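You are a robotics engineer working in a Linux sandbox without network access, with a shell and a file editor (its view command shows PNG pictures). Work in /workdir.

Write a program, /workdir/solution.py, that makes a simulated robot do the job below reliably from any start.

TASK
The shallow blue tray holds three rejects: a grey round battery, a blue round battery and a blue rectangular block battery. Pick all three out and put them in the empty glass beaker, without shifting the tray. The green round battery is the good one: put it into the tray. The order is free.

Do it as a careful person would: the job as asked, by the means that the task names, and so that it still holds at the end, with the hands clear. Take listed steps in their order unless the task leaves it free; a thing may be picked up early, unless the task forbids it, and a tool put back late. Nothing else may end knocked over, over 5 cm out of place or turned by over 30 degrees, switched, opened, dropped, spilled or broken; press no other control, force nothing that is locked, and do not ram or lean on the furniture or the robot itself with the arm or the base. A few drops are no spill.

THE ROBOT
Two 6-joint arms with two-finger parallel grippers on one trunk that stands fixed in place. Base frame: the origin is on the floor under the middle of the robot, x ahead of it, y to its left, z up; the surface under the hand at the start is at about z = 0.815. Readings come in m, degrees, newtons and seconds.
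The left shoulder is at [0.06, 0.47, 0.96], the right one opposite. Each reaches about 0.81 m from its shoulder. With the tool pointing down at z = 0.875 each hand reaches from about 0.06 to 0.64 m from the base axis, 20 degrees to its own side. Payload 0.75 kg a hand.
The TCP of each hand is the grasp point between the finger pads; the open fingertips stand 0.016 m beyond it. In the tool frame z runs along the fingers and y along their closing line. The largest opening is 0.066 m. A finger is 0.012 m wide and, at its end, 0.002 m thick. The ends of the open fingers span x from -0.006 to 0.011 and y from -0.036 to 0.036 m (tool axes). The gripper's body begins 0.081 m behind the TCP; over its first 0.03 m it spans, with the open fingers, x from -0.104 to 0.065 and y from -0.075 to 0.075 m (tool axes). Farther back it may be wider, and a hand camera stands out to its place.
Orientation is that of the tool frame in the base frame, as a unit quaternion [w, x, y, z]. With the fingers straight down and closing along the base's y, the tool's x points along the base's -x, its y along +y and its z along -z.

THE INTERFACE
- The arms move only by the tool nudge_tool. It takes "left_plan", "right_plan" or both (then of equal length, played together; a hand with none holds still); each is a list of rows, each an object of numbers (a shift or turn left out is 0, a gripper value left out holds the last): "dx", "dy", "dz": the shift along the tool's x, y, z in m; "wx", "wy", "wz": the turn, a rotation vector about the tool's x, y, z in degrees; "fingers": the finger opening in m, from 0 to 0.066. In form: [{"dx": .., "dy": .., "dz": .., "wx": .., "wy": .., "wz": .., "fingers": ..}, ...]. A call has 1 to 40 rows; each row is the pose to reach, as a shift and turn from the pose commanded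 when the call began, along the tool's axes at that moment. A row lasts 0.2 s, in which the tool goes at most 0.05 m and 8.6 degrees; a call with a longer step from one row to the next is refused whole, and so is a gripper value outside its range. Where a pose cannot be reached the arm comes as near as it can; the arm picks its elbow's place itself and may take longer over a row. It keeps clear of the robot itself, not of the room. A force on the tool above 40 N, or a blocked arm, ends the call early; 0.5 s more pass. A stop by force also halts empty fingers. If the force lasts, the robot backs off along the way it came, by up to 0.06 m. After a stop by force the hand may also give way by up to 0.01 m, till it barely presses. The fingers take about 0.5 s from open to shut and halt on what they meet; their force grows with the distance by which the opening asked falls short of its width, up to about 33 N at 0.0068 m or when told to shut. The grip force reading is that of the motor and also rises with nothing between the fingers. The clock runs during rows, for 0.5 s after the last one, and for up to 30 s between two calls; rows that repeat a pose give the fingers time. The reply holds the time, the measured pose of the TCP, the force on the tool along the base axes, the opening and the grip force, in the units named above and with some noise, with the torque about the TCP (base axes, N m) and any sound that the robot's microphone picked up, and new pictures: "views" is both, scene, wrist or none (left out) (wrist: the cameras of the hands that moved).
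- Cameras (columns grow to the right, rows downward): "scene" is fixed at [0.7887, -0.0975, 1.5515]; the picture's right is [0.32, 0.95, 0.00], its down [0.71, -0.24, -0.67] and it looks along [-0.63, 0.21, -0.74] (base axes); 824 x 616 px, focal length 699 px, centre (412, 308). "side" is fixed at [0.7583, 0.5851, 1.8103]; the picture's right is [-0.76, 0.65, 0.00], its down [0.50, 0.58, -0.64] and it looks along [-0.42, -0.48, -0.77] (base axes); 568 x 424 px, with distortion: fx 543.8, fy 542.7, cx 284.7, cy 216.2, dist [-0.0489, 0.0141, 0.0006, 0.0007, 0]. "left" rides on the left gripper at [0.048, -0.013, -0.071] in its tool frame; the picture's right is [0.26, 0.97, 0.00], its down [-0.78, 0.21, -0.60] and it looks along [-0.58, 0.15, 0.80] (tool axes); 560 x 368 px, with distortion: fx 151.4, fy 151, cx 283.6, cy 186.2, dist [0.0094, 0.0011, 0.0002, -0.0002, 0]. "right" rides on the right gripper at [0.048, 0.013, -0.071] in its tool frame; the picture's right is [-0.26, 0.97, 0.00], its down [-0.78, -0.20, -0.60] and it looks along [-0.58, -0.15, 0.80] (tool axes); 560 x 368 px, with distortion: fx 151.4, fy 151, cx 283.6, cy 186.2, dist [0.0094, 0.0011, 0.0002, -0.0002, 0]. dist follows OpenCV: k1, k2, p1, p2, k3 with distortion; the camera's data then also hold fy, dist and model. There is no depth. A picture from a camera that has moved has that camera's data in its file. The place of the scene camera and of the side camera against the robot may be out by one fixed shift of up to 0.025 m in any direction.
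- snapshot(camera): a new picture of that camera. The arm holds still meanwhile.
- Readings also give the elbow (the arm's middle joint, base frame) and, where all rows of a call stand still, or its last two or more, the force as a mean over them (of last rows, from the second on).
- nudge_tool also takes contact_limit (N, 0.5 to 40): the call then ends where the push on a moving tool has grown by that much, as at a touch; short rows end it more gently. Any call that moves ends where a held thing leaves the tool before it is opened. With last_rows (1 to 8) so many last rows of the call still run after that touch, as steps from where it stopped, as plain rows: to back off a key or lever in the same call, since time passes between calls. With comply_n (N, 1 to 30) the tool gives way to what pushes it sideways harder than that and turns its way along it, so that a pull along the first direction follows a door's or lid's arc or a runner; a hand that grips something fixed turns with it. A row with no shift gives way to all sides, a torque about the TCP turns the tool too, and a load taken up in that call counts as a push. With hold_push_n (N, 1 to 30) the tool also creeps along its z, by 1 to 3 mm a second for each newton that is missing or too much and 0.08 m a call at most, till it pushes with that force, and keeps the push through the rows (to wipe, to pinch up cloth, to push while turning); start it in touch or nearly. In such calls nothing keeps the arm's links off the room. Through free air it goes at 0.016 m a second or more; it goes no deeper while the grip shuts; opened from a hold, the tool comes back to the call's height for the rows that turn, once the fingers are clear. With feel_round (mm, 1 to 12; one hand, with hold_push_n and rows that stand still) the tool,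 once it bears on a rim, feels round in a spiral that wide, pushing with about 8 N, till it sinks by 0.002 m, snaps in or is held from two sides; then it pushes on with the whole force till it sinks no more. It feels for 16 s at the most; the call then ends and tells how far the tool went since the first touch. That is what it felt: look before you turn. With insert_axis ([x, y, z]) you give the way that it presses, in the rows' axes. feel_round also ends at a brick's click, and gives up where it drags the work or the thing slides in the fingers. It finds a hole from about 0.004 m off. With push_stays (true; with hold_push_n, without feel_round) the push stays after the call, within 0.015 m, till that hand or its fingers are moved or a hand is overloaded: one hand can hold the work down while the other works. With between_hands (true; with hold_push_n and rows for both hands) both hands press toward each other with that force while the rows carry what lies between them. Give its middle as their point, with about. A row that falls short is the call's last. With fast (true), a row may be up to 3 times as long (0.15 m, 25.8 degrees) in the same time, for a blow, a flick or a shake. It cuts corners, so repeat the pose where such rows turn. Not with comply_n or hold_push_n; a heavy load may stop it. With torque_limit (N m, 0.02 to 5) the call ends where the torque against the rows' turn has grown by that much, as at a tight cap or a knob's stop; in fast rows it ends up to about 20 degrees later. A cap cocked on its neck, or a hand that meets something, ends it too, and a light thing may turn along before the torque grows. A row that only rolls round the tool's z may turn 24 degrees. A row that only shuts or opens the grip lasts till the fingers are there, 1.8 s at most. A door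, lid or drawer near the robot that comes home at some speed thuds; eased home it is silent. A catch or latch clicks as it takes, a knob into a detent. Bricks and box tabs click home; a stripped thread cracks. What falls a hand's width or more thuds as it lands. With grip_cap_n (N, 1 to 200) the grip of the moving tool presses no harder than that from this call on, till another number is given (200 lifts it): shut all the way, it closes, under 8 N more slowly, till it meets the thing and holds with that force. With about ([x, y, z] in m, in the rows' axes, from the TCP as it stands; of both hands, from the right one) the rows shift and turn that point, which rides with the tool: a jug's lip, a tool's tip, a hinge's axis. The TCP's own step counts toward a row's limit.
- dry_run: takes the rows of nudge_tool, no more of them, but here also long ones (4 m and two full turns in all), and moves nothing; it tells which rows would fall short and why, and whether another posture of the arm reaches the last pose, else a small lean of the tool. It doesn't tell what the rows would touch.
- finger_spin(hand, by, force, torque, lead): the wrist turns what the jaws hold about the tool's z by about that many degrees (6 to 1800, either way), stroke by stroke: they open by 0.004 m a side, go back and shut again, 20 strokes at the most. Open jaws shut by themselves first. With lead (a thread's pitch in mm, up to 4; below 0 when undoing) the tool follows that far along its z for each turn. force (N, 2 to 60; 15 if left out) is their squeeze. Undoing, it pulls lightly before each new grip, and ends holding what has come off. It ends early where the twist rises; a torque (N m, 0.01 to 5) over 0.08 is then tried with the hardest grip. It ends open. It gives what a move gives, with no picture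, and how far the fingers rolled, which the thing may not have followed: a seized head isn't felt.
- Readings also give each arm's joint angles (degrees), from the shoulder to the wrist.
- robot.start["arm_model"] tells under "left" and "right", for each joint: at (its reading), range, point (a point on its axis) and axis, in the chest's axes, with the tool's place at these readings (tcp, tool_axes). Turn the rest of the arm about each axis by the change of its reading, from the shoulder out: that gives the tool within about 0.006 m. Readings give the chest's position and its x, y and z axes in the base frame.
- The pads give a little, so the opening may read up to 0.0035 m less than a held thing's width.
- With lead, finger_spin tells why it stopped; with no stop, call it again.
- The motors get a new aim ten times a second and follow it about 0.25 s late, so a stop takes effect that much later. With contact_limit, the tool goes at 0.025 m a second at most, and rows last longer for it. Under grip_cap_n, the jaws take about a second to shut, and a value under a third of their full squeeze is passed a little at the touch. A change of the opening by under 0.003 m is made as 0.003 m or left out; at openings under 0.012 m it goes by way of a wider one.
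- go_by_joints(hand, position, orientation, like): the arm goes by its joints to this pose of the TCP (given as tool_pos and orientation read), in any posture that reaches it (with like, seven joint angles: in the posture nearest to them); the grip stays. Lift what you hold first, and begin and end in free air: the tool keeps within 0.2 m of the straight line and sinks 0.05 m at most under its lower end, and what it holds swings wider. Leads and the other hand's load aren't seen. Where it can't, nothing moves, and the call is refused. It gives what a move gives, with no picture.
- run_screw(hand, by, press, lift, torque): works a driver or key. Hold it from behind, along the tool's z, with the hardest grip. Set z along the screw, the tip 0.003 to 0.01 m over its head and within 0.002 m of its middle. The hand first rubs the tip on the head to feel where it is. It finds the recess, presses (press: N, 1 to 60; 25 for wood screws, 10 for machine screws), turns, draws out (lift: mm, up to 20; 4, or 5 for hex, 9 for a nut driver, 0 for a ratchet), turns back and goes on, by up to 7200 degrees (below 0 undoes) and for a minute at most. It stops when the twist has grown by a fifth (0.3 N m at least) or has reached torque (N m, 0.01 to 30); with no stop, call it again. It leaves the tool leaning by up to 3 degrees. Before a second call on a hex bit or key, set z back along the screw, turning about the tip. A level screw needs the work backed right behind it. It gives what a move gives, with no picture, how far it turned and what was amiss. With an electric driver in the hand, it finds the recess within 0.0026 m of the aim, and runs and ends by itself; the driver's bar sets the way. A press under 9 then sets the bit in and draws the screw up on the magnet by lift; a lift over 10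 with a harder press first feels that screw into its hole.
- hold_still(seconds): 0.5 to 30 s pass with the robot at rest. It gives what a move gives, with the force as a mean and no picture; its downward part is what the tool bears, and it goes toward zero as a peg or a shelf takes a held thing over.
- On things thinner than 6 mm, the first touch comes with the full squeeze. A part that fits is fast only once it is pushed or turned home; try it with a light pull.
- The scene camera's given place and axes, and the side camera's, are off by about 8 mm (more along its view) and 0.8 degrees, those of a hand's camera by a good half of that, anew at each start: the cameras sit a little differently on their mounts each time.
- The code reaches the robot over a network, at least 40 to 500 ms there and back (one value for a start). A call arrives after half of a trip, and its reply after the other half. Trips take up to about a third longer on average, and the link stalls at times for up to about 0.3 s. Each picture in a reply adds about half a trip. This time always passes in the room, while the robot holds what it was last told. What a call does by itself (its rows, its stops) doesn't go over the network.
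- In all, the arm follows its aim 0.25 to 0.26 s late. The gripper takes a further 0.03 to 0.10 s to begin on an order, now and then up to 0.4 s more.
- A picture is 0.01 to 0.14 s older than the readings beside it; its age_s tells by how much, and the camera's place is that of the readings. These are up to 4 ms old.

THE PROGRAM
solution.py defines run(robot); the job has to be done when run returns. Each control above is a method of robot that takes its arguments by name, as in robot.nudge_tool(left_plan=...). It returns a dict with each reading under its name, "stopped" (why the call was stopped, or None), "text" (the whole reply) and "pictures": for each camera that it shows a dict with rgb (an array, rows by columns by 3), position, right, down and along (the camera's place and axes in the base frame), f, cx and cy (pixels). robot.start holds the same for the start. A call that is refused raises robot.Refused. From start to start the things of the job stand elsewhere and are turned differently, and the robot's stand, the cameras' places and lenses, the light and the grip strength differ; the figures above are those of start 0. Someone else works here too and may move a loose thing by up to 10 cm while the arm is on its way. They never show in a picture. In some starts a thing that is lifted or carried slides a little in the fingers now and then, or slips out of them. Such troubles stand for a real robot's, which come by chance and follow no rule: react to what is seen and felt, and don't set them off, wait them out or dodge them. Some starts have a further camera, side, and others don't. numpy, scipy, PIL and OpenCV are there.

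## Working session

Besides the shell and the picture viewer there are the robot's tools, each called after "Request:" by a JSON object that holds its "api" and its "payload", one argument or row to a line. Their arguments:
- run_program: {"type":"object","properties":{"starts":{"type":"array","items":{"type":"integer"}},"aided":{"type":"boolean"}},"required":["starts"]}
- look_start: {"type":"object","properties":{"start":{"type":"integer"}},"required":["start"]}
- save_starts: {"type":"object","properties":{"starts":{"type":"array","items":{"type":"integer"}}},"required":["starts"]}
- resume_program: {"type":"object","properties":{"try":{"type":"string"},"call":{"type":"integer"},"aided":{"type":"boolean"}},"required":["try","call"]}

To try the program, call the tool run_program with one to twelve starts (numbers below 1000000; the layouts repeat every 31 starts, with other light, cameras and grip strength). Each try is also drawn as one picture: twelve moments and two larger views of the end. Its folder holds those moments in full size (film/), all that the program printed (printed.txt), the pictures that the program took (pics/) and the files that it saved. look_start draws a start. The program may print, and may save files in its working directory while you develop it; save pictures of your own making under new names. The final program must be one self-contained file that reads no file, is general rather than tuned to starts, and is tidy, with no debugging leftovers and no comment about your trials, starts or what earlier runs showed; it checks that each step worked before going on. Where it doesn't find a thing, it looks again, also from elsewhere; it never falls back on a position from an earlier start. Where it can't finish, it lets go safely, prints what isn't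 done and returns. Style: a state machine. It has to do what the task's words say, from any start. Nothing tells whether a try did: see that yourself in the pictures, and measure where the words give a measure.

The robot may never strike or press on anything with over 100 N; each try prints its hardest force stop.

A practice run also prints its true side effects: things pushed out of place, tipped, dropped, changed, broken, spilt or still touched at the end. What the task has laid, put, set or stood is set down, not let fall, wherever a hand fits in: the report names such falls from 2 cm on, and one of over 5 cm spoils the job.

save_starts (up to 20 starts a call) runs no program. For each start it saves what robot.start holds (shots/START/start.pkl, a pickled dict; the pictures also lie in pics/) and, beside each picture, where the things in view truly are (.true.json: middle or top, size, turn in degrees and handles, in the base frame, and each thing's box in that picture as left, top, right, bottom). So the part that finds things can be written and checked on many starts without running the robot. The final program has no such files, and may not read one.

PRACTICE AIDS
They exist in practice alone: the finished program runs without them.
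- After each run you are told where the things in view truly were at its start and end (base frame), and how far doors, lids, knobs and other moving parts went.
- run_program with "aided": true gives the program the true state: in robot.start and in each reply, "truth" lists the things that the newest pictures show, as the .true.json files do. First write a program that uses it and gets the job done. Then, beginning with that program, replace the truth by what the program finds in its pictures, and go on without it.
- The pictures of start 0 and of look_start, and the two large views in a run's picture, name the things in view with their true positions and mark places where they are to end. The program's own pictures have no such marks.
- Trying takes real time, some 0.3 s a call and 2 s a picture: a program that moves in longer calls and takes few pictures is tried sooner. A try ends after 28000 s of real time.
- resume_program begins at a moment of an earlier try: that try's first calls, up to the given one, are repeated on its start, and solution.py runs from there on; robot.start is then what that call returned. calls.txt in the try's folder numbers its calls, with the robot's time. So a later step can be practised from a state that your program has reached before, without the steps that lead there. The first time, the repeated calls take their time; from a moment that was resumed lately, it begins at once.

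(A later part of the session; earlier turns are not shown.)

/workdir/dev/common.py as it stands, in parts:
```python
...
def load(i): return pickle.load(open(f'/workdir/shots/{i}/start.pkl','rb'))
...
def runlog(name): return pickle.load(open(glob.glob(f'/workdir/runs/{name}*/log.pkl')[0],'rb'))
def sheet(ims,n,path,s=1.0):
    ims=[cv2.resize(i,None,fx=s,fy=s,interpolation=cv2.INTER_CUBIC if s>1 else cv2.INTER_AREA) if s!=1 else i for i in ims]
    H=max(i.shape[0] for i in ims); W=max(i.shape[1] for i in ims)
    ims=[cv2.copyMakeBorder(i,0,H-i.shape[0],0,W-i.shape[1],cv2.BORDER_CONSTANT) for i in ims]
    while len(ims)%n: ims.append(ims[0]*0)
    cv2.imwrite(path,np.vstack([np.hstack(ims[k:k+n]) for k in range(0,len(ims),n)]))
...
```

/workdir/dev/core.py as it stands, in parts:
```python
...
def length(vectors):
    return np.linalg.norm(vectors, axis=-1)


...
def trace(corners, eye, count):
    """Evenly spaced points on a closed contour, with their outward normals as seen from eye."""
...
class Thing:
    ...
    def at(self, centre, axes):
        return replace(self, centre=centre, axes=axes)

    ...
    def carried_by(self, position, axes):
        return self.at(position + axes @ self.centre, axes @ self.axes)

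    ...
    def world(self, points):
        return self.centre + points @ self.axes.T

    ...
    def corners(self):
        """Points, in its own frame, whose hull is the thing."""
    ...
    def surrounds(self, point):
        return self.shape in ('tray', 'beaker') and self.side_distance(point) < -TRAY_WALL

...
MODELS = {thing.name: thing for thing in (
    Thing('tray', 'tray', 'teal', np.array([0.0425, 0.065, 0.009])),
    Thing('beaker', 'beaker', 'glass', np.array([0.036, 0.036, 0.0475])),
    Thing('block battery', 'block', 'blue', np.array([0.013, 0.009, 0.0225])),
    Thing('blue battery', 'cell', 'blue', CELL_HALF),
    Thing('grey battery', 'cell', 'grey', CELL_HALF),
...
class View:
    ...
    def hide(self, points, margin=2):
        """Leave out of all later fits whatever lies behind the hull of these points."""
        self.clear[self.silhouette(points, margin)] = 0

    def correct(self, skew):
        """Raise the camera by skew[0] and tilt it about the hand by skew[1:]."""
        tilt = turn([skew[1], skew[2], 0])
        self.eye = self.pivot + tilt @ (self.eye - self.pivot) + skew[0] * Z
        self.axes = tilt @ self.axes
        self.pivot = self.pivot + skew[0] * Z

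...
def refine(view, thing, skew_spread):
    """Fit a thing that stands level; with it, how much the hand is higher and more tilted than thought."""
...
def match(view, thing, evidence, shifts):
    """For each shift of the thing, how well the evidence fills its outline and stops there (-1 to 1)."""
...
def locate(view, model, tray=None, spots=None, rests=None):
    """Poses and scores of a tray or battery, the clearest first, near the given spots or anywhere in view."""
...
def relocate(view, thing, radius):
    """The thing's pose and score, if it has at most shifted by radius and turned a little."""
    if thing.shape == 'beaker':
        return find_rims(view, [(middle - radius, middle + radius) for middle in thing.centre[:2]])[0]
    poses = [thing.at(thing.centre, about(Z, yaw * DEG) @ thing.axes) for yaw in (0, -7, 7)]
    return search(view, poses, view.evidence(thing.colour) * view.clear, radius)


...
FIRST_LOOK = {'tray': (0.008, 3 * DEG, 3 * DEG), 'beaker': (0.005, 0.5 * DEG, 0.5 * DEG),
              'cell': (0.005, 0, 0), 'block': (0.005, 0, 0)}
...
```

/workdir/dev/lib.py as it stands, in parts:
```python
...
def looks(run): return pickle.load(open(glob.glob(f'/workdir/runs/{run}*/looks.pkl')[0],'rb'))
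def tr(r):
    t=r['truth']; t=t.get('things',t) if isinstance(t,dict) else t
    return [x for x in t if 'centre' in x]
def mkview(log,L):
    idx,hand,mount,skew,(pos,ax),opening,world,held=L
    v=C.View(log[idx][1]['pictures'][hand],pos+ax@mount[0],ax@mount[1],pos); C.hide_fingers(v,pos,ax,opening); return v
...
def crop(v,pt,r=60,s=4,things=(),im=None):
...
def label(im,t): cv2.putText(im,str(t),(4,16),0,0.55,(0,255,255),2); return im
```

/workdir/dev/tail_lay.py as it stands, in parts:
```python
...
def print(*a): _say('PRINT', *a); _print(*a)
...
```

Request:
{"api": "run_program", "payload": {
  "starts": [18,29,30,34],
  "aided": true
}}

```text
start 18: the program ran to its end; ended at 314 s after 159 calls; force stops 0; side effects: none; picture: runs/024_start18/film.png
truly, at the start (base frame, m): block battery middle [0.499, 0.087, 0.843], turned 0.0 degrees; lab beaker middle [0.354, 0.002, 0.862], turned 67.0 degrees; rechargeable battery middle [0.49, 0.016, 0.826], turned 0.0 degrees; rechargeable battery middle [0.49, 0.048, 0.826], turned 0.0 degrees; rechargeable battery middle [0.323, -0.161, 0.822], turned -164.0 degrees; battery tray top [0.49, 0.05, 0.818], turned -90.0 degrees; battery tray middle [0.49, 0.05, 0.824], turned -90.0 degrees; cross screwdriver middle [0.55, -0.18, 0.83], turned -84.0 degrees; tester spring contact middle [0.571, 0.157, 0.841], slid to -0.0 (shut 0.0, open 0.004); battery tester middle [0.62, 0.15, 0.829], turned -98.0 degrees
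truly, at the end (base frame, m): block battery middle [0.345, 0.018, 0.843], turned -47.0 degrees; lab beaker middle [0.353, 0.003, 0.862], turned 68.0 degrees; rechargeable battery middle [0.359, -0.009, 0.838], turned 21.0 degrees; rechargeable battery middle [0.354, -0.001, 0.826], turned -137.0 degrees; rechargeable battery middle [0.496, 0.018, 0.826], turned -137.0 degrees; battery tray top [0.49, 0.05, 0.818], turned -90.0 degrees; spray bottle trigger middle [0.64, -0.473, 1.04], turned to -0.0 degrees (shut 0.0, open 20.0); kitchen scale tare button middle [0.564, 0.465, 0.834], slid to -0.0 (shut 0.0, open 0.002); plywood offcut middle [0.57, 0.41, 0.818], turned -40.0 degrees; spray bottle middle [0.627, -0.439, 0.95], turned 110.0 degrees; music kit middle [0.359, -0.734, 0.827], turned -90.0 degrees
truly, parts that move: tester spring contact slides from 0 (shut) to 4 (open) mm: -0 at the start, -0 to -0 on the way, -0 at the end; kitchen scale tare button slides from 0 (shut) to 2 (open) mm: -0 at the start, -0 to -0 on the way, -0 at the end; spray bottle trigger turns from 0 (shut) to 20 (open) degrees: -0 at the start, -0 to -0 on the way, -0 at the end; test key slides from 0 (shut) to 2 (open) mm: -0 at the start, -0 to -0 on the way, -0 at the end; charger switch turns from -12 (shut) to 12 (open) degrees: -12 at the start, -12 to -12 on the way, -12 at the end; right spring contact slides from 0 (shut) to 4 (open) mm: -0 at the start, -0 to -0 on the way, -0 at the end; left spring contact slides from 0 (shut) to 4 (open) mm: -0 at the start, -0 to -0 on the way, -0 at the end
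Setback: carry was cut short: stopped in row 5 (left hand): the held thing left the tool; the commanded pose is now the measured one
Setback: the beaker is no longer where it was
Done: the three rejects are in the beaker and the green battery is in the tray.

start 29: the program ran to its end; ended at 295 s after 149 calls; force stops 0; side effects: none; picture: runs/024_start29/film.png
truly, at the start (base frame, m): block battery middle [0.499, 0.087, 0.843], turned 0.0 degrees; lab beaker middle [0.282, 0.152, 0.862], turned 75.0 degrees; rechargeable battery middle [0.49, 0.016, 0.826], turned 0.0 degrees; rechargeable battery middle [0.49, 0.048, 0.826], turned 0.0 degrees; rechargeable battery middle [0.421, -0.053, 0.822], turned 33.0 degrees; battery tray top [0.49, 0.05, 0.818], turned -90.0 degrees; battery tray middle [0.49, 0.05, 0.824], turned -90.0 degrees; cross screwdriver middle [0.55, -0.18, 0.83], turned -84.0 degrees; battery tester middle [0.62, 0.15, 0.829], turned -98.0 degrees; test key middle [0.642, 0.147, 0.844], slid to -0.0 (shut 0.0, open 0.002); plywood offcut middle [0.57, 0.41, 0.818], turned -40.0 degrees
truly, at the end (base frame, m): block battery middle [0.278, 0.142, 0.843], turned -32.0 degrees; lab beaker middle [0.28, 0.157, 0.862], turned 77.0 degrees; rechargeable battery middle [0.279, 0.172, 0.836], turned 7.0 degrees; rechargeable battery middle [0.481, 0.034, 0.826], turned 43.0 degrees; battery tray top [0.49, 0.053, 0.818], turned -90.0 degrees; spray bottle trigger middle [0.64, -0.473, 1.04], turned to -0.0 degrees (shut 0.0, open 20.0); kitchen scale tare button middle [0.564, 0.465, 0.834], slid to -0.0 (shut 0.0, open 0.002); spray bottle middle [0.627, -0.439, 0.95], turned 110.0 degrees; plywood offcut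 middle [0.57, 0.41, 0.818], turned -40.0 degrees; music kit middle [0.359, -0.734, 0.827], turned -90.0 degrees
truly, parts that move: test key slides from 0 (shut) to 2 (open) mm: -0 at the start, -0 to -0 on the way, -0 at the end; kitchen scale tare button slides from 0 (shut) to 2 (open) mm: -0 at the start, -0 to -0 on the way, -0 at the end; spray bottle trigger turns from 0 (shut) to 20 (open) degrees: -0 at the start, -0 to -0 on the way, -0 at the end; charger switch turns from -12 (shut) to 12 (open) degrees: -12 at the start, -12 to -12 on the way, -12 at the end; right spring contact slides from 0 (shut) to 4 (open) mm: -0 at the start, -0 to -0 on the way, -0 at the end; left spring contact slides from 0 (shut) to 4 (open) mm: -0 at the start, -0 to -0 on the way, -0 at the end
Setback: the green battery is no longer where it was
Done: the three rejects are in the beaker and the green battery is in the tray.

start 30: the program ran to its end; ended at 345 s after 180 calls; force stops 1, the hardest at 40 N; side effects: none; picture: runs/024_start30/film.png
truly, at the start (base frame, m): block battery middle [0.549, 0.137, 0.843], turned 0.0 degrees; lab beaker middle [0.34, 0.173, 0.862], turned -27.0 degrees; rechargeable battery middle [0.54, 0.066, 0.826], turned 0.0 degrees; rechargeable battery middle [0.54, 0.098, 0.826], turned 0.0 degrees; rechargeable battery middle [0.423, -0.203, 0.822], turned -80.0 degrees; battery tray top [0.54, 0.1, 0.818], turned -90.0 degrees; battery tray middle [0.54, 0.1, 0.824], turned -90.0 degrees; tester spring contact middle [0.621, 0.207, 0.841], slid to -0.0 (shut 0.0, open 0.004); cross screwdriver middle [0.6, -0.13, 0.83], turned -84.0 degrees
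truly, at the end (base frame, m): block battery middle [0.339, 0.175, 0.828], turned 31.0 degrees; lab beaker middle [0.339, 0.174, 0.862], turned -25.0 degrees; rechargeable battery middle [0.338, 0.16, 0.849], turned -15.0 degrees; rechargeable battery middle [0.542, 0.101, 0.826], turned -29.0 degrees; battery tray top [0.54, 0.101, 0.818], turned -90.0 degrees; music kit middle [0.409, -0.684, 0.827], turned -90.0 degrees; spray bottle trigger middle [0.69, -0.423, 1.04], turned to -0.0 degrees (shut 0.0, open 20.0); kitchen scale tare button middle [0.614, 0.515, 0.834], slid to -0.0 (shut 0.0, open 0.002); plywood offcut middle [0.62, 0.46, 0.818], turned -40.0 degrees; spray bottle middle [0.677, -0.389, 0.95], turned 110.0 degrees
truly, parts that move: tester spring contact slides from 0 (shut) to 4 (open) mm: -0 at the start, -0 to -0 on the way, -0 at the end; spray bottle trigger turns from 0 (shut) to 20 (open) degrees: -0 at the start, -0 to -0 on the way, -0 at the end; test key slides from 0 (shut) to 2 (open) mm: -0 at the start, -0 to -0 on the way, -0 at the end; right spring contact slides from 0 (shut) to 4 (open) mm: -0 at the start, -0 to -0 on the way, -0 at the end; left spring contact slides from 0 (shut) to 4 (open) mm: -0 at the start, -0 to -0 on the way, -0 at the end; charger switch turns from -12 (shut) to 12 (open) degrees: -12 at the start, -12 to -12 on the way, -12 at the end; kitchen scale tare button slides from 0 (shut) to 2 (open) mm: -0 at the start, -0 to -0 on the way, -0 at the end
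Setback: release was cut short: stopped in row 3 (right hand): the force on the tool passed its limit at 40 N (the readings are from after the stop); the commanded pose is now the measured one
Done: the three rejects are in the beaker and the green battery is in the tray.

start 34: the program ran to its end; ended at 274 s after 146 calls; force stops 0; side effects: none; picture: runs/024_start34/film.png
truly, at the start (base frame, m): block battery middle [0.449, -0.013, 0.843], turned 0.0 degrees; lab beaker middle [0.251, -0.088, 0.862], turned 150.0 degrees; rechargeable battery middle [0.44, -0.084, 0.826], turned 0.0 degrees; rechargeable battery middle [0.44, -0.052, 0.826], turned 0.0 degrees; rechargeable battery middle [0.353, -0.248, 0.822], turned -118.0 degrees; battery tray top [0.44, -0.05, 0.818], turned -90.0 degrees; cross screwdriver middle [0.5, -0.28, 0.83], turned -84.0 degrees; battery tray middle [0.44, -0.05, 0.824], turned -90.0 degrees; tester spring contact middle [0.521, 0.057, 0.841], slid to -0.0 (shut 0.0, open 0.004); battery tester middle [0.57, 0.05, 0.829], turned -98.0 degrees; test key middle [0.592, 0.047, 0.844], slid to -0.0 (shut 0.0, open 0.002); printed gear middle [0.62, -0.25, 0.826], turned -90.0 degrees; failed print middle [0.61, -0.18, 0.823], turned -90.0 degrees; spray bottle middle [0.577, -0.539, 0.95], turned 110.0 degrees; right spring contact middle [0.611, 0.182, 0.841], slid to -0.0 (shut 0.0, open 0.004); plywood offcut middle [0.52, 0.31, 0.818], turned -40.0 degrees
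truly, at the end (base frame, m): block battery middle [0.249, -0.103, 0.843], turned 39.0 degrees; lab beaker middle [0.249, -0.089, 0.862], turned 148.0 degrees; rechargeable battery middle [0.239, -0.08, 0.838], turned 52.0 degrees; rechargeable battery middle [0.243, -0.085, 0.826], turned 23.0 degrees; rechargeable battery middle [0.441, -0.051, 0.826], turned 43.0 degrees; battery tray top [0.44, -0.05, 0.818], turned -90.0 degrees; kitchen scale tare button middle [0.514, 0.365, 0.834], slid to -0.0 (shut 0.0, open 0.002); spray bottle trigger middle [0.59, -0.573, 1.04], turned to -0.0 degrees (shut 0.0, open 20.0); spray bottle middle [0.577, -0.539, 0.95], turned 110.0 degrees; plywood offcut middle [0.52, 0.31, 0.818], turned -40.0 degrees; cross screwdriver middle [0.5, -0.28, 0.83], turned -84.0 degrees; kitchen scale middle [0.6, 0.42, 0.824], turned -90.0 degrees
truly, parts that move: tester spring contact slides from 0 (shut) to 4 (open) mm: -0 at the start, -0 to -0 on the way, -0 at the end; test key slides from 0 (shut) to 2 (open) mm: -0 at the start, -0 to -0 on the way, -0 at the end; right spring contact slides from 0 (shut) to 4 (open) mm: -0 at the start, -0 to -0 on the way, -0 at the end; kitchen scale tare button slides from 0 (shut) to 2 (open) mm: -0 at the start, -0 to -0 on the way, -0 at the end; spray bottle trigger turns from 0 (shut) to 20 (open) degrees: -0 at the start, -0 to -0 on the way, -0 at the end; left spring contact slides from 0 (shut) to 4 (open) mm: -0 at the start, -0 to -0 on the way, -0 at the end
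Setback: the green battery is no longer where it was
Done: the three rejects are in the beaker and the green battery is in the tray.
```

```bash
cd /workdir/dev; python rep.py 024; grep -B7 -A2 "beaker is no longer" ../runs/024_start18/trace.txt | cut -c1-170; echo; grep -B14 -A3 "release was cut" ../runs/024_start30/trace.txt | cut -c1-190
```

```text
024_start18 160 | l:block 2.2/12/0, l:block 2.3/18/0, l:blue 3.0/12/0, l:grey 4.9/16/-10, r:green 2.8/24/0 | drops 0.4/10 1.3/10 1.3/0 1.8/22
      beaker@60[-2.  2.  0.] stops 143:4.2 restate@27
       [25] Setback: carry was cut short: stopped in row 5 (left hand): the held thing left the tool; the commanded pose is now the measured one
       [103] Setback: the beaker is no longer where it was
024_start29 150 | l:block 1.9/12/0, l:blue 2.2/12/0, l:grey 2.7/24/0, r:green 1.9/24/0, r:green 1.9/24/0 | drops 0.6/10 1.2/0 1.2/0 0.5/23
      tray@45[0. 1. 0.] tray@76[0. 2. 0.] beaker@33[-3.  4.  0.] stops 129:2.0 restate@134 low@69:-1.9
       [102] Setback: the green battery is no longer where it was
024_start30 181 | l:block 1.9/12/0, l:blue 2.4/12/0, l:grey 2.7/24/0, r:green 8.8/30/0, l:green 1.0/12/0 | drops 0.2/0 1.2/0 1.2/0 7.1/38 8.4/29 0.1/9
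      tray@80[0. 2. 0.] tray@127[ 0. -1.  0.] stops 114:2.9 restate@134 low@23:-1.3 low@130:-2.4
       [132] Setback: release was cut short: stopped in row 3 (right hand): the force on the tool passed its limit at 40 N (the readings are from after
024_start34 147 | r:block 2.0/18/0, r:blue 2.1/6/0, r:grey 2.0/0/0, r:green 0.8/6/0, r:green 0.8/6/0 | drops 0.5/10 1.2/0 1.2/0 0.0/3
      tray@48[0. 1. 0.] tray@76[ 0. -1.  0.] stops 138:1.9 low@34:-1.7
       [100] Setback: the green battery is no longer where it was
[94]   accept grey battery 0.87 True armskew [-0.2 -1.3  4.9]
[94]   line_up True off [ 2.4 -2.8 12.6] lag [-0.01 -0.84  0.15 -0.09 -0.28  0.05] [0 1 1 1 0 0]
[97]   sink left 0.3 off [-0.2 -0.   0.3] lag [-2.2  -0.84] 
[101]   lift lag [-0.01 -3.46  0.07  0.1  -0.41  0.14]
[101] == GRASP -> CARRY left grey battery t 193 w 0.0126  [('battery', [0.49, 0.05, 0.824]), ('lab bea', [0.352, 0.004, 0.862])]
[103]   travel left [351.  -8. 972.] miss [-10.8  16.9   3.8] lag [-0.   -0.32 -0.25 -0.16  0.19  0.1 ] [0 1 0 0 0 0]
[103]   accept beaker 0.22 False armskew [-0.2 -1.3  4.9]
[103] PRINT Setback: the beaker is no longer where it was
[103] == CARRY -> SURVEY left grey battery t 199 w 0.0126 cost 1.0 lean 0 roll 0 
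[105]   travel left [ 280.  423. 1085.] miss [-3.1 -0.2  4.8] lag [ 0.24 -1.   -0.13 -0.    0.07  0.25] [1 0 1 0 1 1]

[104]   line_up True off [ 2.8  2.3 11.5] lag [-0.04 -0.19 -0.25  0.43 -0.01 -0.7 ] [1 1 1 1 0 0]
[114]   sink left 2.9 off [0.7 1.6 2.9] lag [-2.2  -0.19] STUCK
[117]   lift lag [ 0.06 -2.6  -0.03  0.02 -0.27  0.02]
[117] == GRASP -> CARRY right green battery t 207 w 0.0127  [('battery', [0.54, 0.102, 0.824]), ('lab bea', [0.339, 0.174, 0.862])]
[119]   travel right [530.  62. 906.] miss [-3.5 -4.5 -1.1] lag [ 0.23 -0.23 -1.09 -0.14 -0.7   0.32] [1 1 0 1 0 0]
[119]   refine tray [539.8 104.5 824. ] -0.9 moved [0.6 5.2] skew [-2.2  1.8  0.5] share 1.0
[119]   accept tray 0.69 True armskew [3.6 1.8 0.5]
[119] == CARRY -> RELEASE right green battery t 215 w 0.0124 cost 7.1 lean 38 roll 8 
[120]   creep 0.03 off [ 2.5  3.8 35. ] lean 4.8 lag [ 0.08  0.13 -1.39  0.23  0.38 -0.17] [1 1 0 0 0 1]
[120]   refine tray [538.7 105.3 824. ] -0.7 moved [-1.2  0.8] skew [-0.4 -0.1  0. ] share 0.94
[120]   accept tray 1.0 True armskew [3.1 1.7 0.5]
[121]   creep 0.012 off [0.5 1.3 5.7] lean 2.5 lag [-0.11 -0.75 -0.54 -0.22 -0.32  0.26] [0 1 0 1 0 0]
[121]   line_up True off [0.4 1.3 4.5] lag [-0.11 -0.75 -0.54 -0.22 -0.32  0.26] [0 1 0 1 0 0]
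[130]   sink left -2.4 off [ 1.1 -0.1 -2.4] lag [-2.2  -0.75] 
[132] PRINT Setback: release was cut short: stopped in row 3 (right hand): the force on the tool passed its limit at 40 N (the readings are from after the stop); the commanded pose is now th
[134]   restate right [ 0.08 -3.07  0.38 -0.06 -0.17  0.2 ]
[134] == RECOVER -> SURVEY right green battery t 236 w 0.0124  
[135]   travel right [ 280. -423. 1085.] miss [-2.8 -0.7  4.6] lag [-0.19 -0.95 -0.2  -0.04  0.17 -0.02] [0 0 1 0 1 0]
```

```bash
cd /workdir/dev; grep "armskew\|travel" ../runs/024_start18/trace.txt | sed -n '/^\[7[0-9]\]/,/^\[11[0-9]\]/p' | cut -c1-120 | head -24; cat > t21.py <<'EOF'
from lib import *
run='024_start18'; log=runlog(run); LL=looks(run); ims=[]
for L in [L for L in LL if L[7] and 'beaker' in L[6] and L[0]<125 and L[7][0]!='green battery']:
    v=mkview(log,L); b=C.MODELS['beaker'].at(*L[6]['beaker']); t=C.MODELS[L[7][0]].at(*L[7][1:]).carried_by(*L[4]); v.hide(t.world(t.corners()),3)
    f,s=C.relocate(v,b,0.025); g,s2=C.relocate(v,b,0.05)
    if L[0] in (103,) or L[0]>100: ims.append(label(crop(v,b.centre+.047*C.Z,110,2,[(b,(0,255,0)),(f,(0,0,255)),(g,(255,0,0))]),f'{L[0]} {s:.2f} {s2:.2f}'))
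sheet(ims,3,'../out/a.jpg')
EOF
python t21.py
```

```text
[70]   accept tray 1.0 True armskew [-0.5 -1.2  4.6]
[70]   accept blue battery 0.9 True armskew [-0.5 -1.2  4.6]
[78]   travel left [349.  -9. 967.] miss [-0.2 -1.1 -2.7] lag [-0.05 -2.72  0.26  0.15 -0.37 -0.21] [0 0 1 1 0 0]
[78]   accept beaker 0.55 True armskew [ 0.4 -1.1  4.7]
[79]   accept beaker 0.46 True armskew [ 2.3 -1.1  4.7]
[89]   travel left [ 352.   45. 1034.] miss [ 0.3 -1.6 -2.7] lag [ 0.22 -2.75  0.29 -0.29 -0.35 -0.11] [1 0 1 0 0 0]
[89]   accept beaker 0.9 True armskew [ 5.7 -1.1  4.7]
[90]   travel left [484.   6. 901.] miss [1.4 0.8 0.3] lag [ 0.01 -0.45 -0.01 -0.01 -0.2   0.17] [1 1 1 1 0 0]
[90]   accept tray 0.69 True armskew [-0.2 -1.4  4.8]
[90]   accept grey battery 0.95 True armskew [-0.2 -1.4  4.8]
[93]   accept tray 1.0 True armskew [ 0.  -1.4  4.8]
[93]   accept grey battery 0.92 True armskew [ 0.  -1.4  4.8]
[94]   accept tray 1.0 True armskew [-0.2 -1.3  4.9]
[94]   accept grey battery 0.87 True armskew [-0.2 -1.3  4.9]
[103]   travel left [351.  -8. 972.] miss [-10.8  16.9   3.8] lag [-0.   -0.32 -0.25 -0.16  0.19  0.1 ] [0 1 0 0 0 0]
[103]   accept beaker 0.22 False armskew [-0.2 -1.3  4.9]
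[105]   travel left [ 280.  423. 1085.] miss [-3.1 -0.2  4.8] lag [ 0.24 -1.   -0.13 -0.    0.07  0.25] [1 0 1 0 1 1]
[108]   travel left [481. 122. 994.] miss [ 0.3 -1.   0.7] lag [-0.13 -0.82  0.07  0.04 -0.45 -0.16] [0 1 0 0 1 0]
[108]   accept tray 0.57 True armskew [ 0.8 -2.1  4.7]
[109]   travel left [ 369.   74. 1034.] miss [-0.3 -1.4 -2.9] lag [-0.01 -2.74 -0.46 -0.09 -0.05  0.49] [0 0 0 0 1 1]
[109]   accept beaker 0.74 True armskew [ 3.9 -2.1  4.8]
[110]   travel left [351.  -6. 972.] miss [-9.7 17.   2.4] lag [-0.06 -0.4  -0.35  0.   -0.06  0.07] [0 1 0 1 0 0]
```

View /workdir/out/a.jpg

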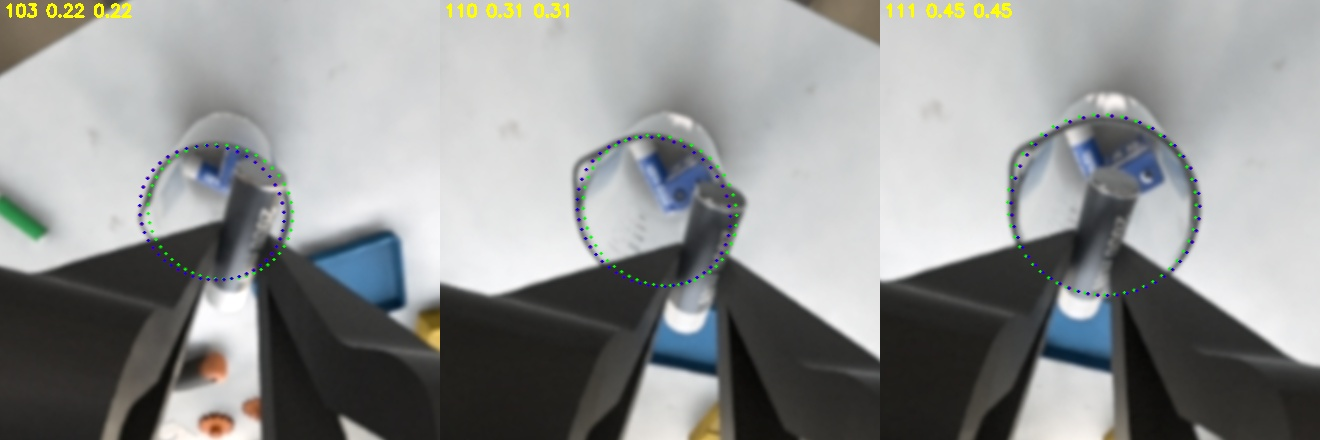

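```bash
cd /workdir/runs; grep -h "accept beaker" 01[1-9]*/trace.txt 02*/trace.txt | awk '$5=="False"{print $4}' | sort -n | tr '\n' ' '; echo; grep -h "accept beaker" 01[1-9]*/trace.txt 02*/trace.txt | awk '$5=="True"{print $4}' | sort -n | head -30 | tr '\n' ' '; echo; grep -h "accept beaker" 01[1-9]*/trace.txt 02*/trace.txt | wc -l;  grep -h "refine beaker" 01[1-9]*/trace.txt 02*/trace.txt | awk '{print $NF}' | sort -n | head -20 | tr '\n' ' '
```

```text
0.22 0.34 
0.29 0.3 0.31 0.33 0.34 0.35 0.36 0.38 0.38 0.39 0.39 0.4 0.4 0.4 0.41 0.41 0.41 0.41 0.41 0.42 0.42 0.43 0.43 0.43 0.44 0.44 0.44 0.45 0.45 0.45 
558
0.52 0.69 0.7 0.71 0.72 0.73 0.73 0.75 0.78 0.79 0.79 0.79 0.79 0.8 0.8 0.81 0.81 0.81 0.81 0.82 
```

```bash
cd /workdir/dev; cat > t22.py <<'EOF'
# hover looks at the block: kept rest against fresh reading
from lib import *
import os,re
from multiprocessing import Pool
runs=sorted(os.path.basename(os.path.dirname(p)) for p in glob.glob('/workdir/runs/0[12][0-9]*/looks.pkl') if os.path.basename(os.path.dirname(p))>='011')
def one(run):
    log=pickle.load(open(f'/workdir/runs/{run}/log.pkl','rb')); LL=pickle.load(open(f'/workdir/runs/{run}/looks.pkl','rb')); out=[]
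    T=open(f'/workdir/runs/{run}/trace.txt').read().split('\n')
    ends=[int(m[1]) for l in T if (m:=re.match(r'\[(\d+)\] == APPROACH -> \w+ \w+ block',l))]
    for e in ends:
        L=[L for L in LL if L[0]<=e][-1]; W=L[6]
        if 'block battery' not in W or 'tray' not in W or 'truth' not in log[L[0]][1]: continue
        tb=[x for x in tr(log[L[0]][1]) if x['name'].startswith('block')]; tt=[x for x in tr(log[L[0]][1]) if x['name']=='battery tray']
        if not tb or not tt: continue
        v=mkview(log,L); tray=C.MODELS['tray'].at(*W['tray']); b=C.MODELS['block battery'].at(*W['block battery'])
        if not tray.surrounds(b.centre): continue
        t,s=C.relocate(v,tray,0.02); t,sk,sh=C.refine(v,t,C.FIRST_LOOK['tray']); v.correct(sk); b=b.at(b.centre+t.centre-tray.centre,b.axes); tray=t
        true=np.array(tb[0]['centre'])+tray.centre-tt[0]['centre']
        k,s=C.locate(v,C.MODELS[b.name],tray,[(b.centre,0.012)],[b.axes])[0]; k,_,sh=C.refine(v,k,np.zeros(3))
        al=[(t,s2,C.refine(v,t,np.zeros(3))[2]) for t,s2 in C.locate(v,C.MODELS[b.name],tray,[(b.centre,0.016)])]
        out.append((run[:3]+run[9:],L[0],tb[0].get('tilt',0),round(k.centre[2]*1000),round(float(s),2),round(float(sh),2),round(C.length((k.centre-true)[:2])*1000),[(round(t.centre[2]*1000),round(float(a),2),round(float(c),2),round(C.length((t.centre-true)[:2])*1000)) for t,a,c in al]))
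    return out
with Pool(2) as p: R=sum(p.map(one,runs),[])
up=[r for r in R if r[2]<10 and r[3]==841]; print(len(R),len(up),np.percentile([r[4:7] for r in up],[0,5,25,50,100],axis=0).round(2).tolist())
print('standing, other rest wins',[r for r in up if max(r[7],key=lambda e:e[1]+e[2])[0]!=841])
for r in R:
    if r not in up: print(r)
EOF
python t22.py
```

```text
198 61 [[0.66, 0.47, 0.0], [0.73, 0.52, 0.0], [0.78, 0.65, 1.0], [0.83, 0.72, 2.0], [0.95, 0.96, 6.0]]
standing, other rest wins []
('0138', 14, 0, 827, 0.51, 0.3, 10, [(841, 0.7, 0.7, 2), (827, 0.53, 0.31, 10), (831, 0.48, 0.31, 8)])
('01831', 35, 90, 841, 0.78, 0.67, 10, [(827, 0.89, 0.7, 4), (841, 0.78, 0.66, 10), (831, 0.67, 0.52, 6)])
('01831', 44, 90, 841, 0.77, 0.67, 10, [(827, 0.88, 0.8, 4), (841, 0.78, 0.68, 10), (831, 0.66, 0.61, 5)])
('01831', 48, 90, 827, 0.84, 0.59, 3, [(827, 0.84, 0.59, 3), (841, 0.6, 0.38, 13), (831, 0.56, 0.26, 5)])
('01831', 52, 90, 841, 0.79, 0.5, 11, [(827, 0.83, 0.73, 4), (841, 0.8, 0.5, 11), (831, 0.64, 0.66, 6)])
('01831', 56, 90, 827, 0.84, 0.59, 3, [(827, 0.84, 0.58, 3), (841, 0.64, 0.38, 13), (831, 0.57, 0.27, 5)])
('01831', 60, 90, 841, 0.81, 0.49, 11, [(827, 0.84, 0.82, 4), (841, 0.81, 0.49, 11), (831, 0.64, 0.6, 5)])
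('01831', 64, 90, 827, 0.84, 0.59, 3, [(827, 0.84, 0.59, 3), (841, 0.63, 0.38, 13), (831, 0.54, 0.26, 5)])
('01831', 68, 90, 841, 0.82, 0.5, 11, [(841, 0.82, 0.51, 11), (827, 0.81, 0.76, 4), (831, 0.63, 0.68, 5)])
('01831', 72, 90, 827, 0.83, 0.57, 3, [(827, 0.83, 0.57, 3), (841, 0.62, 0.38, 13), (831, 0.55, 0.26, 5)])
('01831', 77, 90, 841, 0.8, 0.49, 11, [(827, 0.83, 0.72, 4), (841, 0.81, 0.49, 11), (831, 0.63, 0.62, 5)])
('01831', 81, 90, 827, 0.84, 0.58, 3, [(827, 0.85, 0.56, 3), (841, 0.63, 0.38, 13), (831, 0.56, 0.24, 4)])
('01831', 85, 90, 841, 0.81, 0.5, 11, [(827, 0.85, 0.75, 4), (841, 0.81, 0.5, 11), (831, 0.62, 0.62, 5)])
('01831', 89, 90, 827, 0.85, 0.6, 3, [(827, 0.85, 0.6, 3), (841, 0.66, 0.23, 12), (831, 0.57, 0.25, 4)])
('01831', 94, 90, 841, 0.81, 0.49, 11, [(827, 0.85, 0.72, 4), (841, 0.81, 0.49, 11), (831, 0.63, 0.61, 5)])
('01831', 98, 90, 827, 0.83, 0.64, 3, [(827, 0.84, 0.61, 3), (841, 0.61, 0.38, 13), (831, 0.55, 0.25, 5)])
('01831', 102, 90, 841, 0.83, 0.49, 11, [(827, 0.83, 0.75, 4), (841, 0.83, 0.49, 11), (831, 0.62, 0.6, 5)])
('01831', 106, 90, 827, 0.83, 0.6, 3, [(827, 0.83, 0.6, 3), (841, 0.63, 0.38, 13), (831, 0.55, 0.24, 5)])
('01831', 110, 90, 841, 0.77, 0.46, 11, [(827, 0.86, 0.65, 4), (841, 0.78, 0.46, 11), (831, 0.65, 0.66, 5)])
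('01831', 114, 90, 827, 0.84, 0.62, 3, [(827, 0.84, 0.62, 3), (841, 0.64, 0.36, 13), (831, 0.54, 0.26, 4)])
('01831', 118, 90, 841, 0.78, 0.49, 11, [(827, 0.84, 0.66, 4), (841, 0.79, 0.49, 11), (831, 0.64, 0.67, 5)])
('01831', 122, 90, 827, 0.84, 0.6, 3, [(827, 0.83, 0.59, 3), (841, 0.6, 0.38, 13), (831, 0.53, 0.39, 6)])
('01831', 126, 90, 841, 0.78, 0.68, 11, [(827, 0.89, 0.82, 4), (841, 0.78, 0.68, 11), (831, 0.66, 0.6, 5)])
('01831', 130, 90, 827, 0.85, 0.58, 3, [(827, 0.85, 0.58, 3), (841, 0.6, 0.38, 13), (831, 0.53, 0.38, 6)])
('01831', 134, 90, 841, 0.79, 0.5, 12, [(827, 0.83, 0.73, 4), (841, 0.79, 0.5, 12), (831, 0.64, 0.65, 6)])
('01831', 138, 90, 841, 0.68, 0.34, 14, [(827, 0.86, 0.61, 4), (841, 0.68, 0.34, 14), (831, 0.61, 0.56, 6)])
('01831', 142, 90, 841, 0.74, 0.51, 15, [(827, 0.89, 0.63, 4), (841, 0.74, 0.51, 15), (831, 0.6, 0.53, 5)])
('01831', 146, 90, 827, 0.82, 0.61, 3, [(827, 0.82, 0.61, 3), (841, 0.63, 0.38, 13), (831, 0.55, 0.25, 5)])
('01831', 150, 90, 841, 0.77, 0.67, 11, [(827, 0.88, 0.7, 4), (841, 0.76, 0.66, 11), (831, 0.66, 0.61, 6)])
('01831', 154, 90, 827, 0.85, 0.58, 3, [(827, 0.85, 0.57, 3), (841, 0.66, 0.38, 13), (831, 0.57, 0.26, 5)])
('01831', 158, 90, 841, 0.81, 0.49, 11, [(827, 0.84, 0.75, 4), (841, 0.81, 0.49, 11), (831, 0.62, 0.64, 5)])
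('01831', 162, 90, 827, 0.84, 0.61, 3, [(827, 0.84, 0.61, 3), (841, 0.59, 0.38, 13), (831, 0.56, 0.36, 6)])
('01831', 167, 90, 841, 0.78, 0.49, 11, [(827, 0.85, 0.7, 4), (841, 0.78, 0.49, 11), (831, 0.64, 0.65, 5)])
('01831', 171, 90, 827, 0.85, 0.6, 3, [(827, 0.85, 0.6, 3), (841, 0.61, 0.38, 13), (831, 0.53, 0.38, 7)])
('01831', 175, 90, 841, 0.81, 0.48, 11, [(827, 0.83, 0.74, 4), (841, 0.81, 0.48, 11), (831, 0.62, 0.61, 5)])
('01831', 179, 90, 827, 0.83, 0.54, 3, [(827, 0.83, 0.54, 3), (841, 0.63, 0.39, 13), (831, 0.53, 0.43, 5)])
('01831', 183, 90, 841, 0.79, 0.68, 11, [(827, 0.89, 0.67, 4), (841, 0.79, 0.68, 11), (831, 0.64, 0.6, 5)])
('01831', 187, 90, 827, 0.84, 0.59, 3, [(827, 0.85, 0.58, 3), (841, 0.64, 0.38, 13), (831, 0.56, 0.25, 5)])
('01831', 191, 90, 841, 0.78, 0.48, 11, [(827, 0.85, 0.73, 4), (841, 0.79, 0.48, 11), (831, 0.64, 0.69, 5)])
('01831', 195, 90, 827, 0.85, 0.61, 3, [(827, 0.85, 0.61, 3), (841, 0.65, 0.38, 13), (831, 0.58, 0.24, 4)])
('01831', 199, 90, 841, 0.8, 0.47, 11, [(827, 0.83, 0.74, 4), (841, 0.8, 0.47, 11), (831, 0.63, 0.61, 5)])
('01831', 203, 90, 827, 0.85, 0.6, 3, [(827, 0.85, 0.6, 3), (841, 0.62, 0.39, 13), (831, 0.57, 0.24, 4)])
('01831', 207, 90, 841, 0.79, 0.51, 12, [(827, 0.83, 0.72, 4), (841, 0.8, 0.51, 12), (831, 0.64, 0.68, 6)])
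('01831', 211, 90, 827, 0.85, 0.59, 3, [(827, 0.85, 0.59, 3), (841, 0.69, 0.22, 13), (831, 0.54, 0.4, 6)])
('01831', 215, 90, 841, 0.79, 0.48, 11, [(827, 0.82, 0.72, 4), (841, 0.79, 0.48, 11), (831, 0.66, 0.67, 5)])
('01831', 219, 90, 827, 0.83, 0.61, 3, [(827, 0.83, 0.61, 3), (841, 0.59, 0.38, 13), (831, 0.57, 0.31, 5)])
('01831', 223, 90, 841, 0.77, 0.6, 11, [(827, 0.89, 0.74, 4), (841, 0.77, 0.6, 11), (831, 0.64, 0.6, 6)])
('01831', 227, 90, 827, 0.84, 0.61, 3, [(827, 0.84, 0.61, 3), (841, 0.65, 0.38, 13), (831, 0.56, 0.24, 5)])
('01831', 231, 90, 841, 0.8, 0.47, 11, [(827, 0.83, 0.73, 4), (841, 0.8, 0.47, 11), (831, 0.64, 0.65, 5)])
('01831', 235, 90, 827, 0.83, 0.6, 3, [(827, 0.83, 0.6, 3), (841, 0.64, 0.4, 13), (831, 0.56, 0.27, 5)])
('01831', 239, 90, 841, 0.78, 0.48, 11, [(827, 0.83, 0.69, 4), (841, 0.79, 0.48, 11), (831, 0.63, 0.65, 5)])
('01835', 37, 66, 841, 0.55, 0.4, 12, [(831, 0.73, 0.38, 5), (827, 0.73, 0.46, 5), (841, 0.56, 0.39, 12)])
('01835', 41, 66, 841, 0.7, 0.35, 9, [(827, 0.72, 0.61, 3), (841, 0.7, 0.35, 9), (831, 0.55, 0.58, 6)])
('01835', 45, 66, 827, 0.72, 0.61, 3, [(827, 0.73, 0.61, 3), (841, 0.71, 0.36, 11), (831, 0.56, 0.41, 5)])
('01836', 111, 0, 827, 0.65, 0.69, 8, [(841, 0.85, 0.78, 3), (827, 0.66, 0.69, 8), (831, 0.49, 0.35, 7)])
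('01836', 137, 0, 831, 0.61, 0.38, 4, [(841, 0.71, 0.62, 4), (831, 0.61, 0.39, 5), (827, 0.53, 0.53, 5)])
('02031', 36, 90, 841, 0.78, 0.65, 9, [(827, 0.87, 0.72, 3), (841, 0.78, 0.65, 10), (831, 0.64, 0.6, 5)])
('02031', 40, 90, 827, 0.83, 0.64, 3, [(827, 0.83, 0.64, 3), (841, 0.59, 0.41, 12), (831, 0.57, 0.5, 4)])
('02031', 44, 90, 841, 0.77, 0.45, 11, [(827, 0.89, 0.67, 4), (841, 0.77, 0.45, 11), (831, 0.65, 0.59, 5)])
('02031', 65, 90, 841, 0.78, 0.67, 10, [(827, 0.89, 0.8, 4), (841, 0.78, 0.67, 10), (831, 0.63, 0.57, 5)])
('02031', 69, 90, 827, 0.86, 0.69, 3, [(827, 0.84, 0.65, 3), (841, 0.61, 0.43, 13), (831, 0.59, 0.49, 5)])
('02031', 73, 90, 841, 0.77, 0.44, 11, [(827, 0.9, 0.67, 3), (841, 0.77, 0.44, 11), (831, 0.66, 0.58, 5)])
('02031', 77, 90, 827, 0.85, 0.67, 3, [(827, 0.86, 0.67, 3), (841, 0.6, 0.41, 13), (831, 0.58, 0.5, 5)])
('02031', 81, 90, 841, 0.76, 0.57, 11, [(827, 0.87, 0.71, 3), (841, 0.77, 0.58, 11), (831, 0.66, 0.62, 5)])
('02031', 85, 90, 827, 0.86, 0.58, 3, [(827, 0.86, 0.65, 3), (841, 0.6, 0.43, 13), (831, 0.59, 0.49, 4)])
('02031', 89, 90, 841, 0.78, 0.48, 11, [(827, 0.83, 0.71, 3), (841, 0.78, 0.48, 11), (831, 0.67, 0.65, 5)])
('02031', 93, 90, 827, 0.84, 0.67, 3, [(827, 0.86, 0.65, 3), (841, 0.59, 0.45, 13), (831, 0.58, 0.49, 4)])
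('02031', 97, 90, 841, 0.79, 0.61, 11, [(827, 0.9, 0.7, 4), (841, 0.78, 0.6, 11), (831, 0.66, 0.56, 5)])
('02031', 101, 90, 827, 0.86, 0.65, 3, [(827, 0.87, 0.67, 3), (841, 0.59, 0.44, 13), (831, 0.59, 0.48, 4)])
('02031', 105, 90, 841, 0.77, 0.54, 11, [(827, 0.89, 0.71, 3), (841, 0.78, 0.54, 11), (831, 0.66, 0.57, 5)])
('02031', 109, 90, 827, 0.84, 0.69, 3, [(827, 0.84, 0.69, 3), (831, 0.59, 0.5, 4), (841, 0.59, 0.42, 13)])
('02031', 113, 90, 841, 0.73, 0.49, 11, [(827, 0.82, 0.69, 4), (841, 0.73, 0.49, 11), (831, 0.69, 0.62, 5)])
('02031', 117, 90, 827, 0.83, 0.65, 3, [(827, 0.85, 0.65, 3), (841, 0.59, 0.42, 12), (831, 0.57, 0.51, 4)])
('02031', 121, 90, 841, 0.76, 0.47, 11, [(827, 0.89, 0.7, 4), (841, 0.76, 0.47, 11), (831, 0.65, 0.58, 5)])
('02031', 125, 90, 827, 0.85, 0.64, 3, [(827, 0.85, 0.62, 3), (841, 0.59, 0.42, 12), (831, 0.58, 0.5, 4)])
('02031', 129, 90, 841, 0.78, 0.46, 11, [(827, 0.88, 0.71, 3), (841, 0.78, 0.46, 11), (831, 0.62, 0.57, 5)])
('02031', 152, 90, 841, 0.78, 0.62, 10, [(827, 0.89, 0.75, 3), (841, 0.78, 0.68, 10), (831, 0.65, 0.62, 5)])
('02031', 156, 90, 827, 0.86, 0.59, 3, [(827, 0.86, 0.59, 3), (841, 0.6, 0.44, 13), (831, 0.59, 0.5, 4)])
('02031', 160, 90, 841, 0.76, 0.45, 11, [(827, 0.88, 0.69, 4), (841, 0.76, 0.45, 11), (831, 0.66, 0.6, 5)])
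('02031', 164, 90, 827, 0.86, 0.6, 3, [(827, 0.87, 0.61, 3), (841, 0.66, 0.25, 13), (831, 0.59, 0.47, 4)])
('02031', 168, 90, 841, 0.79, 0.49, 11, [(827, 0.83, 0.72, 4), (841, 0.81, 0.48, 11), (831, 0.67, 0.63, 5)])
('02031', 188, 90, 841, 0.75, 0.64, 9, [(827, 0.88, 0.67, 3), (841, 0.76, 0.65, 9), (831, 0.65, 0.64, 5)])
('02031', 192, 90, 827, 0.84, 0.62, 3, [(827, 0.85, 0.64, 3), (841, 0.58, 0.44, 13), (831, 0.58, 0.5, 5)])
('02031', 196, 90, 841, 0.77, 0.45, 11, [(827, 0.89, 0.66, 3), (841, 0.77, 0.45, 11), (831, 0.65, 0.61, 5)])
('02031', 200, 90, 827, 0.85, 0.59, 3, [(827, 0.84, 0.71, 3), (831, 0.6, 0.49, 4), (841, 0.59, 0.42, 13)])
('02031', 204, 90, 841, 0.79, 0.51, 11, [(827, 0.83, 0.74, 4), (841, 0.79, 0.51, 11), (831, 0.66, 0.62, 5)])
('02031', 235, 90, 841, 0.79, 0.6, 10, [(827, 0.92, 0.7, 4), (841, 0.79, 0.59, 10), (831, 0.66, 0.58, 5)])
('02031', 239, 90, 827, 0.86, 0.6, 3, [(827, 0.86, 0.61, 3), (831, 0.59, 0.51, 4), (841, 0.59, 0.44, 13)])
('02031', 243, 90, 841, 0.72, 0.51, 11, [(827, 0.83, 0.76, 3), (841, 0.71, 0.51, 11), (831, 0.67, 0.64, 5)])
('02031', 247, 90, 827, 0.85, 0.64, 3, [(827, 0.85, 0.64, 3), (841, 0.6, 0.42, 12), (831, 0.57, 0.47, 4)])
('02031', 251, 90, 841, 0.77, 0.54, 11, [(827, 0.89, 0.73, 4), (841, 0.77, 0.54, 11), (831, 0.67, 0.62, 5)])
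('02031', 255, 90, 827, 0.85, 0.62, 3, [(827, 0.84, 0.67, 3), (831, 0.6, 0.48, 4), (841, 0.59, 0.44, 13)])
('02031', 259, 90, 841, 0.78, 0.5, 10, [(827, 0.88, 0.72, 3), (841, 0.78, 0.51, 10), (831, 0.66, 0.6, 5)])
('02031', 263, 90, 827, 0.85, 0.56, 3, [(827, 0.84, 0.59, 3), (841, 0.59, 0.44, 13), (831, 0.57, 0.48, 4)])
('02031', 267, 90, 841, 0.76, 0.5, 11, [(827, 0.82, 0.7, 3), (841, 0.76, 0.5, 11), (831, 0.68, 0.62, 5)])
('02035', 41, 90, 841, 0.46, 0.53, 217, [(841, 0.46, 0.53, 217), (831, 0.43, 0.46, 217), (827, 0.26, 0.51, 221)])
('02035', 63, 90, 841, 0.49, 0.47, 221, [(841, 0.49, 0.47, 221), (831, 0.44, 0.51, 220), (827, 0.39, 0.47, 225)])
('02035', 83, 90, 841, 0.47, 0.43, 221, [(841, 0.45, 0.35, 221), (831, 0.43, 0.51, 220), (827, 0.35, 0.35, 225)])
('02035', 87, 90, 841, 0.44, 0.56, 222, [(831, 0.44, 0.46, 221), (841, 0.43, 0.56, 222), (827, 0.39, 0.44, 226)])
('02035', 91, 90, 831, 0.22, 0.22, 235, [(841, 0.32, 0.34, 241), (831, 0.31, 0.48, 242), (827, 0.24, 0.31, 232)])
('02035', 102, 90, 841, 0.46, 0.44, 221, [(841, 0.47, 0.43, 221), (831, 0.41, 0.39, 221), (827, 0.34, 0.5, 225)])
('02035', 124, 90, 841, 0.44, 0.49, 221, [(841, 0.44, 0.49, 221), (831, 0.43, 0.51, 220), (827, 0.37, 0.4, 226)])
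('02035', 128, 90, 831, 0.22, 0.35, 235, [(831, 0.3, 0.42, 242), (841, 0.3, 0.33, 243), (827, 0.24, 0.3, 232)])
('02035', 139, 90, 841, 0.46, 0.45, 221, [(841, 0.46, 0.44, 221), (831, 0.43, 0.42, 218), (827, 0.34, 0.51, 224)])
('02035', 143, 90, 831, 0.2, 0.26, 235, [(831, 0.31, 0.43, 242), (841, 0.29, 0.22, 237), (827, 0.23, 0.28, 232)])
('02035', 154, 90, 841, 0.45, 0.45, 221, [(841, 0.45, 0.45, 221), (827, 0.39, 0.41, 227), (831, 0.35, 0.28, 217)])
('02035', 158, 90, 831, 0.22, 0.21, 234, [(831, 0.32, 0.4, 242), (841, 0.3, 0.23, 238), (827, 0.24, 0.32, 238)])
('02035', 169, 90, 841, 0.46, 0.5, 221, [(841, 0.48, 0.49, 220), (827, 0.38, 0.51, 226), (831, 0.35, 0.39, 217)])
('02035', 191, 90, 841, 0.5, 0.45, 221, [(841, 0.5, 0.45, 221), (831, 0.42, 0.48, 219), (827, 0.34, 0.48, 224)])
('02035', 217, 90, 841, 0.53, 0.54, 220, [(841, 0.52, 0.57, 221), (831, 0.52, 0.48, 219), (827, 0.31, 0.41, 225)])
('02035', 221, 90, 831, 0.34, 0.39, 222, [(841, 0.41, 0.38, 221), (831, 0.35, 0.46, 221), (827, 0.33, 0.44, 226)])
('02035', 225, 90, 841, 0.45, 0.48, 221, [(841, 0.52, 0.48, 221), (831, 0.46, 0.47, 220), (827, 0.29, 0.43, 225)])
('02035', 247, 90, 841, 0.46, 0.42, 221, [(841, 0.46, 0.42, 221), (831, 0.41, 0.27, 218), (827, 0.34, 0.48, 225)])
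('02035', 270, 90, 841, 0.47, 0.46, 221, [(841, 0.47, 0.46, 221), (831, 0.4, 0.28, 217), (827, 0.35, 0.51, 225)])
('0211', 35, 70, 841, 0.52, 0.38, 13, [(827, 0.72, 0.41, 3), (831, 0.63, 0.4, 6), (841, 0.52, 0.38, 13)])
('0211', 39, 70, 841, 0.72, 0.34, 3, [(841, 0.69, 0.45, 4), (831, 0.61, 0.39, 6), (827, 0.59, 0.53, 4)])
('0211', 43, 70, 841, 0.64, 0.29, 3, [(827, 0.7, 0.41, 4), (841, 0.64, 0.28, 3), (831, 0.61, 0.42, 6)])
('0211', 47, 70, 841, 0.71, 0.48, 12, [(827, 0.75, 0.53, 4), (841, 0.7, 0.47, 12), (831, 0.63, 0.44, 6)])
('0211', 51, 70, 841, 0.62, 0.32, 2, [(841, 0.63, 0.48, 5), (831, 0.6, 0.5, 7), (827, 0.57, 0.5, 4)])
('0211', 55, 70, 841, 0.64, 0.42, 3, [(841, 0.63, 0.42, 5), (827, 0.62, 0.49, 4), (831, 0.56, 0.41, 7)])
('0211', 60, 70, 841, 0.72, 0.52, 5, [(841, 0.72, 0.51, 5), (827, 0.64, 0.49, 4), (831, 0.58, 0.4, 7)])
('0211', 64, 70, 841, 0.63, 0.46, 3, [(841, 0.63, 0.47, 3), (831, 0.57, 0.47, 8), (827, 0.55, 0.47, 3)])
('0211', 68, 70, 841, 0.63, 0.4, 11, [(827, 0.8, 0.57, 4), (841, 0.63, 0.38, 11), (831, 0.59, 0.44, 7)])
('0211', 72, 70, 841, 0.64, 0.49, 4, [(841, 0.64, 0.49, 4), (831, 0.62, 0.48, 7), (827, 0.57, 0.48, 3)])
('0211', 76, 70, 841, 0.64, 0.44, 4, [(827, 0.75, 0.54, 3), (841, 0.64, 0.44, 4), (831, 0.61, 0.47, 6)])
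('0211', 80, 70, 841, 0.62, 0.53, 17, [(827, 0.71, 0.48, 3), (831, 0.62, 0.41, 6), (841, 0.6, 0.51, 17)])
('0211', 84, 70, 841, 0.54, 0.35, 14, [(827, 0.71, 0.45, 5), (831, 0.66, 0.49, 6), (841, 0.58, 0.39, 13)])
('0211', 88, 70, 841, 0.61, 0.43, 4, [(841, 0.61, 0.43, 4), (831, 0.57, 0.47, 7), (827, 0.55, 0.48, 4)])
('0211', 92, 70, 841, 0.64, 0.41, 4, [(827, 0.79, 0.51, 4), (841, 0.64, 0.43, 4), (831, 0.63, 0.42, 6)])
('0211', 96, 70, 841, 0.65, 0.5, 17, [(827, 0.67, 0.47, 3), (841, 0.65, 0.49, 17), (831, 0.63, 0.42, 6)])
('0211', 100, 70, 841, 0.46, 0.33, 5, [(827, 0.75, 0.43, 6), (831, 0.66, 0.45, 6), (841, 0.49, 0.34, 5)])
('0211', 104, 70, 841, 0.62, 0.4, 2, [(827, 0.7, 0.5, 3), (841, 0.68, 0.52, 17), (831, 0.64, 0.45, 6)])
('0211', 108, 70, 841, 0.57, 0.35, 10, [(827, 0.74, 0.43, 6), (831, 0.65, 0.49, 6), (841, 0.56, 0.39, 5)])
('0211', 112, 70, 841, 0.62, 0.52, 14, [(827, 0.68, 0.4, 4), (841, 0.67, 0.47, 17), (831, 0.62, 0.42, 6)])
('0211', 117, 70, 841, 0.63, 0.51, 5, [(827, 0.61, 0.52, 4), (841, 0.61, 0.51, 5), (831, 0.56, 0.48, 7)])
('0211', 237, 90, 827, 0.86, 0.55, 3, [(827, 0.86, 0.55, 3), (841, 0.75, 0.31, 5), (831, 0.58, 0.51, 4)])
('02131', 43, 90, 827, 0.8, 0.58, 3, [(827, 0.8, 0.59, 4), (841, 0.66, 0.25, 13), (831, 0.57, 0.53, 10)])
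```

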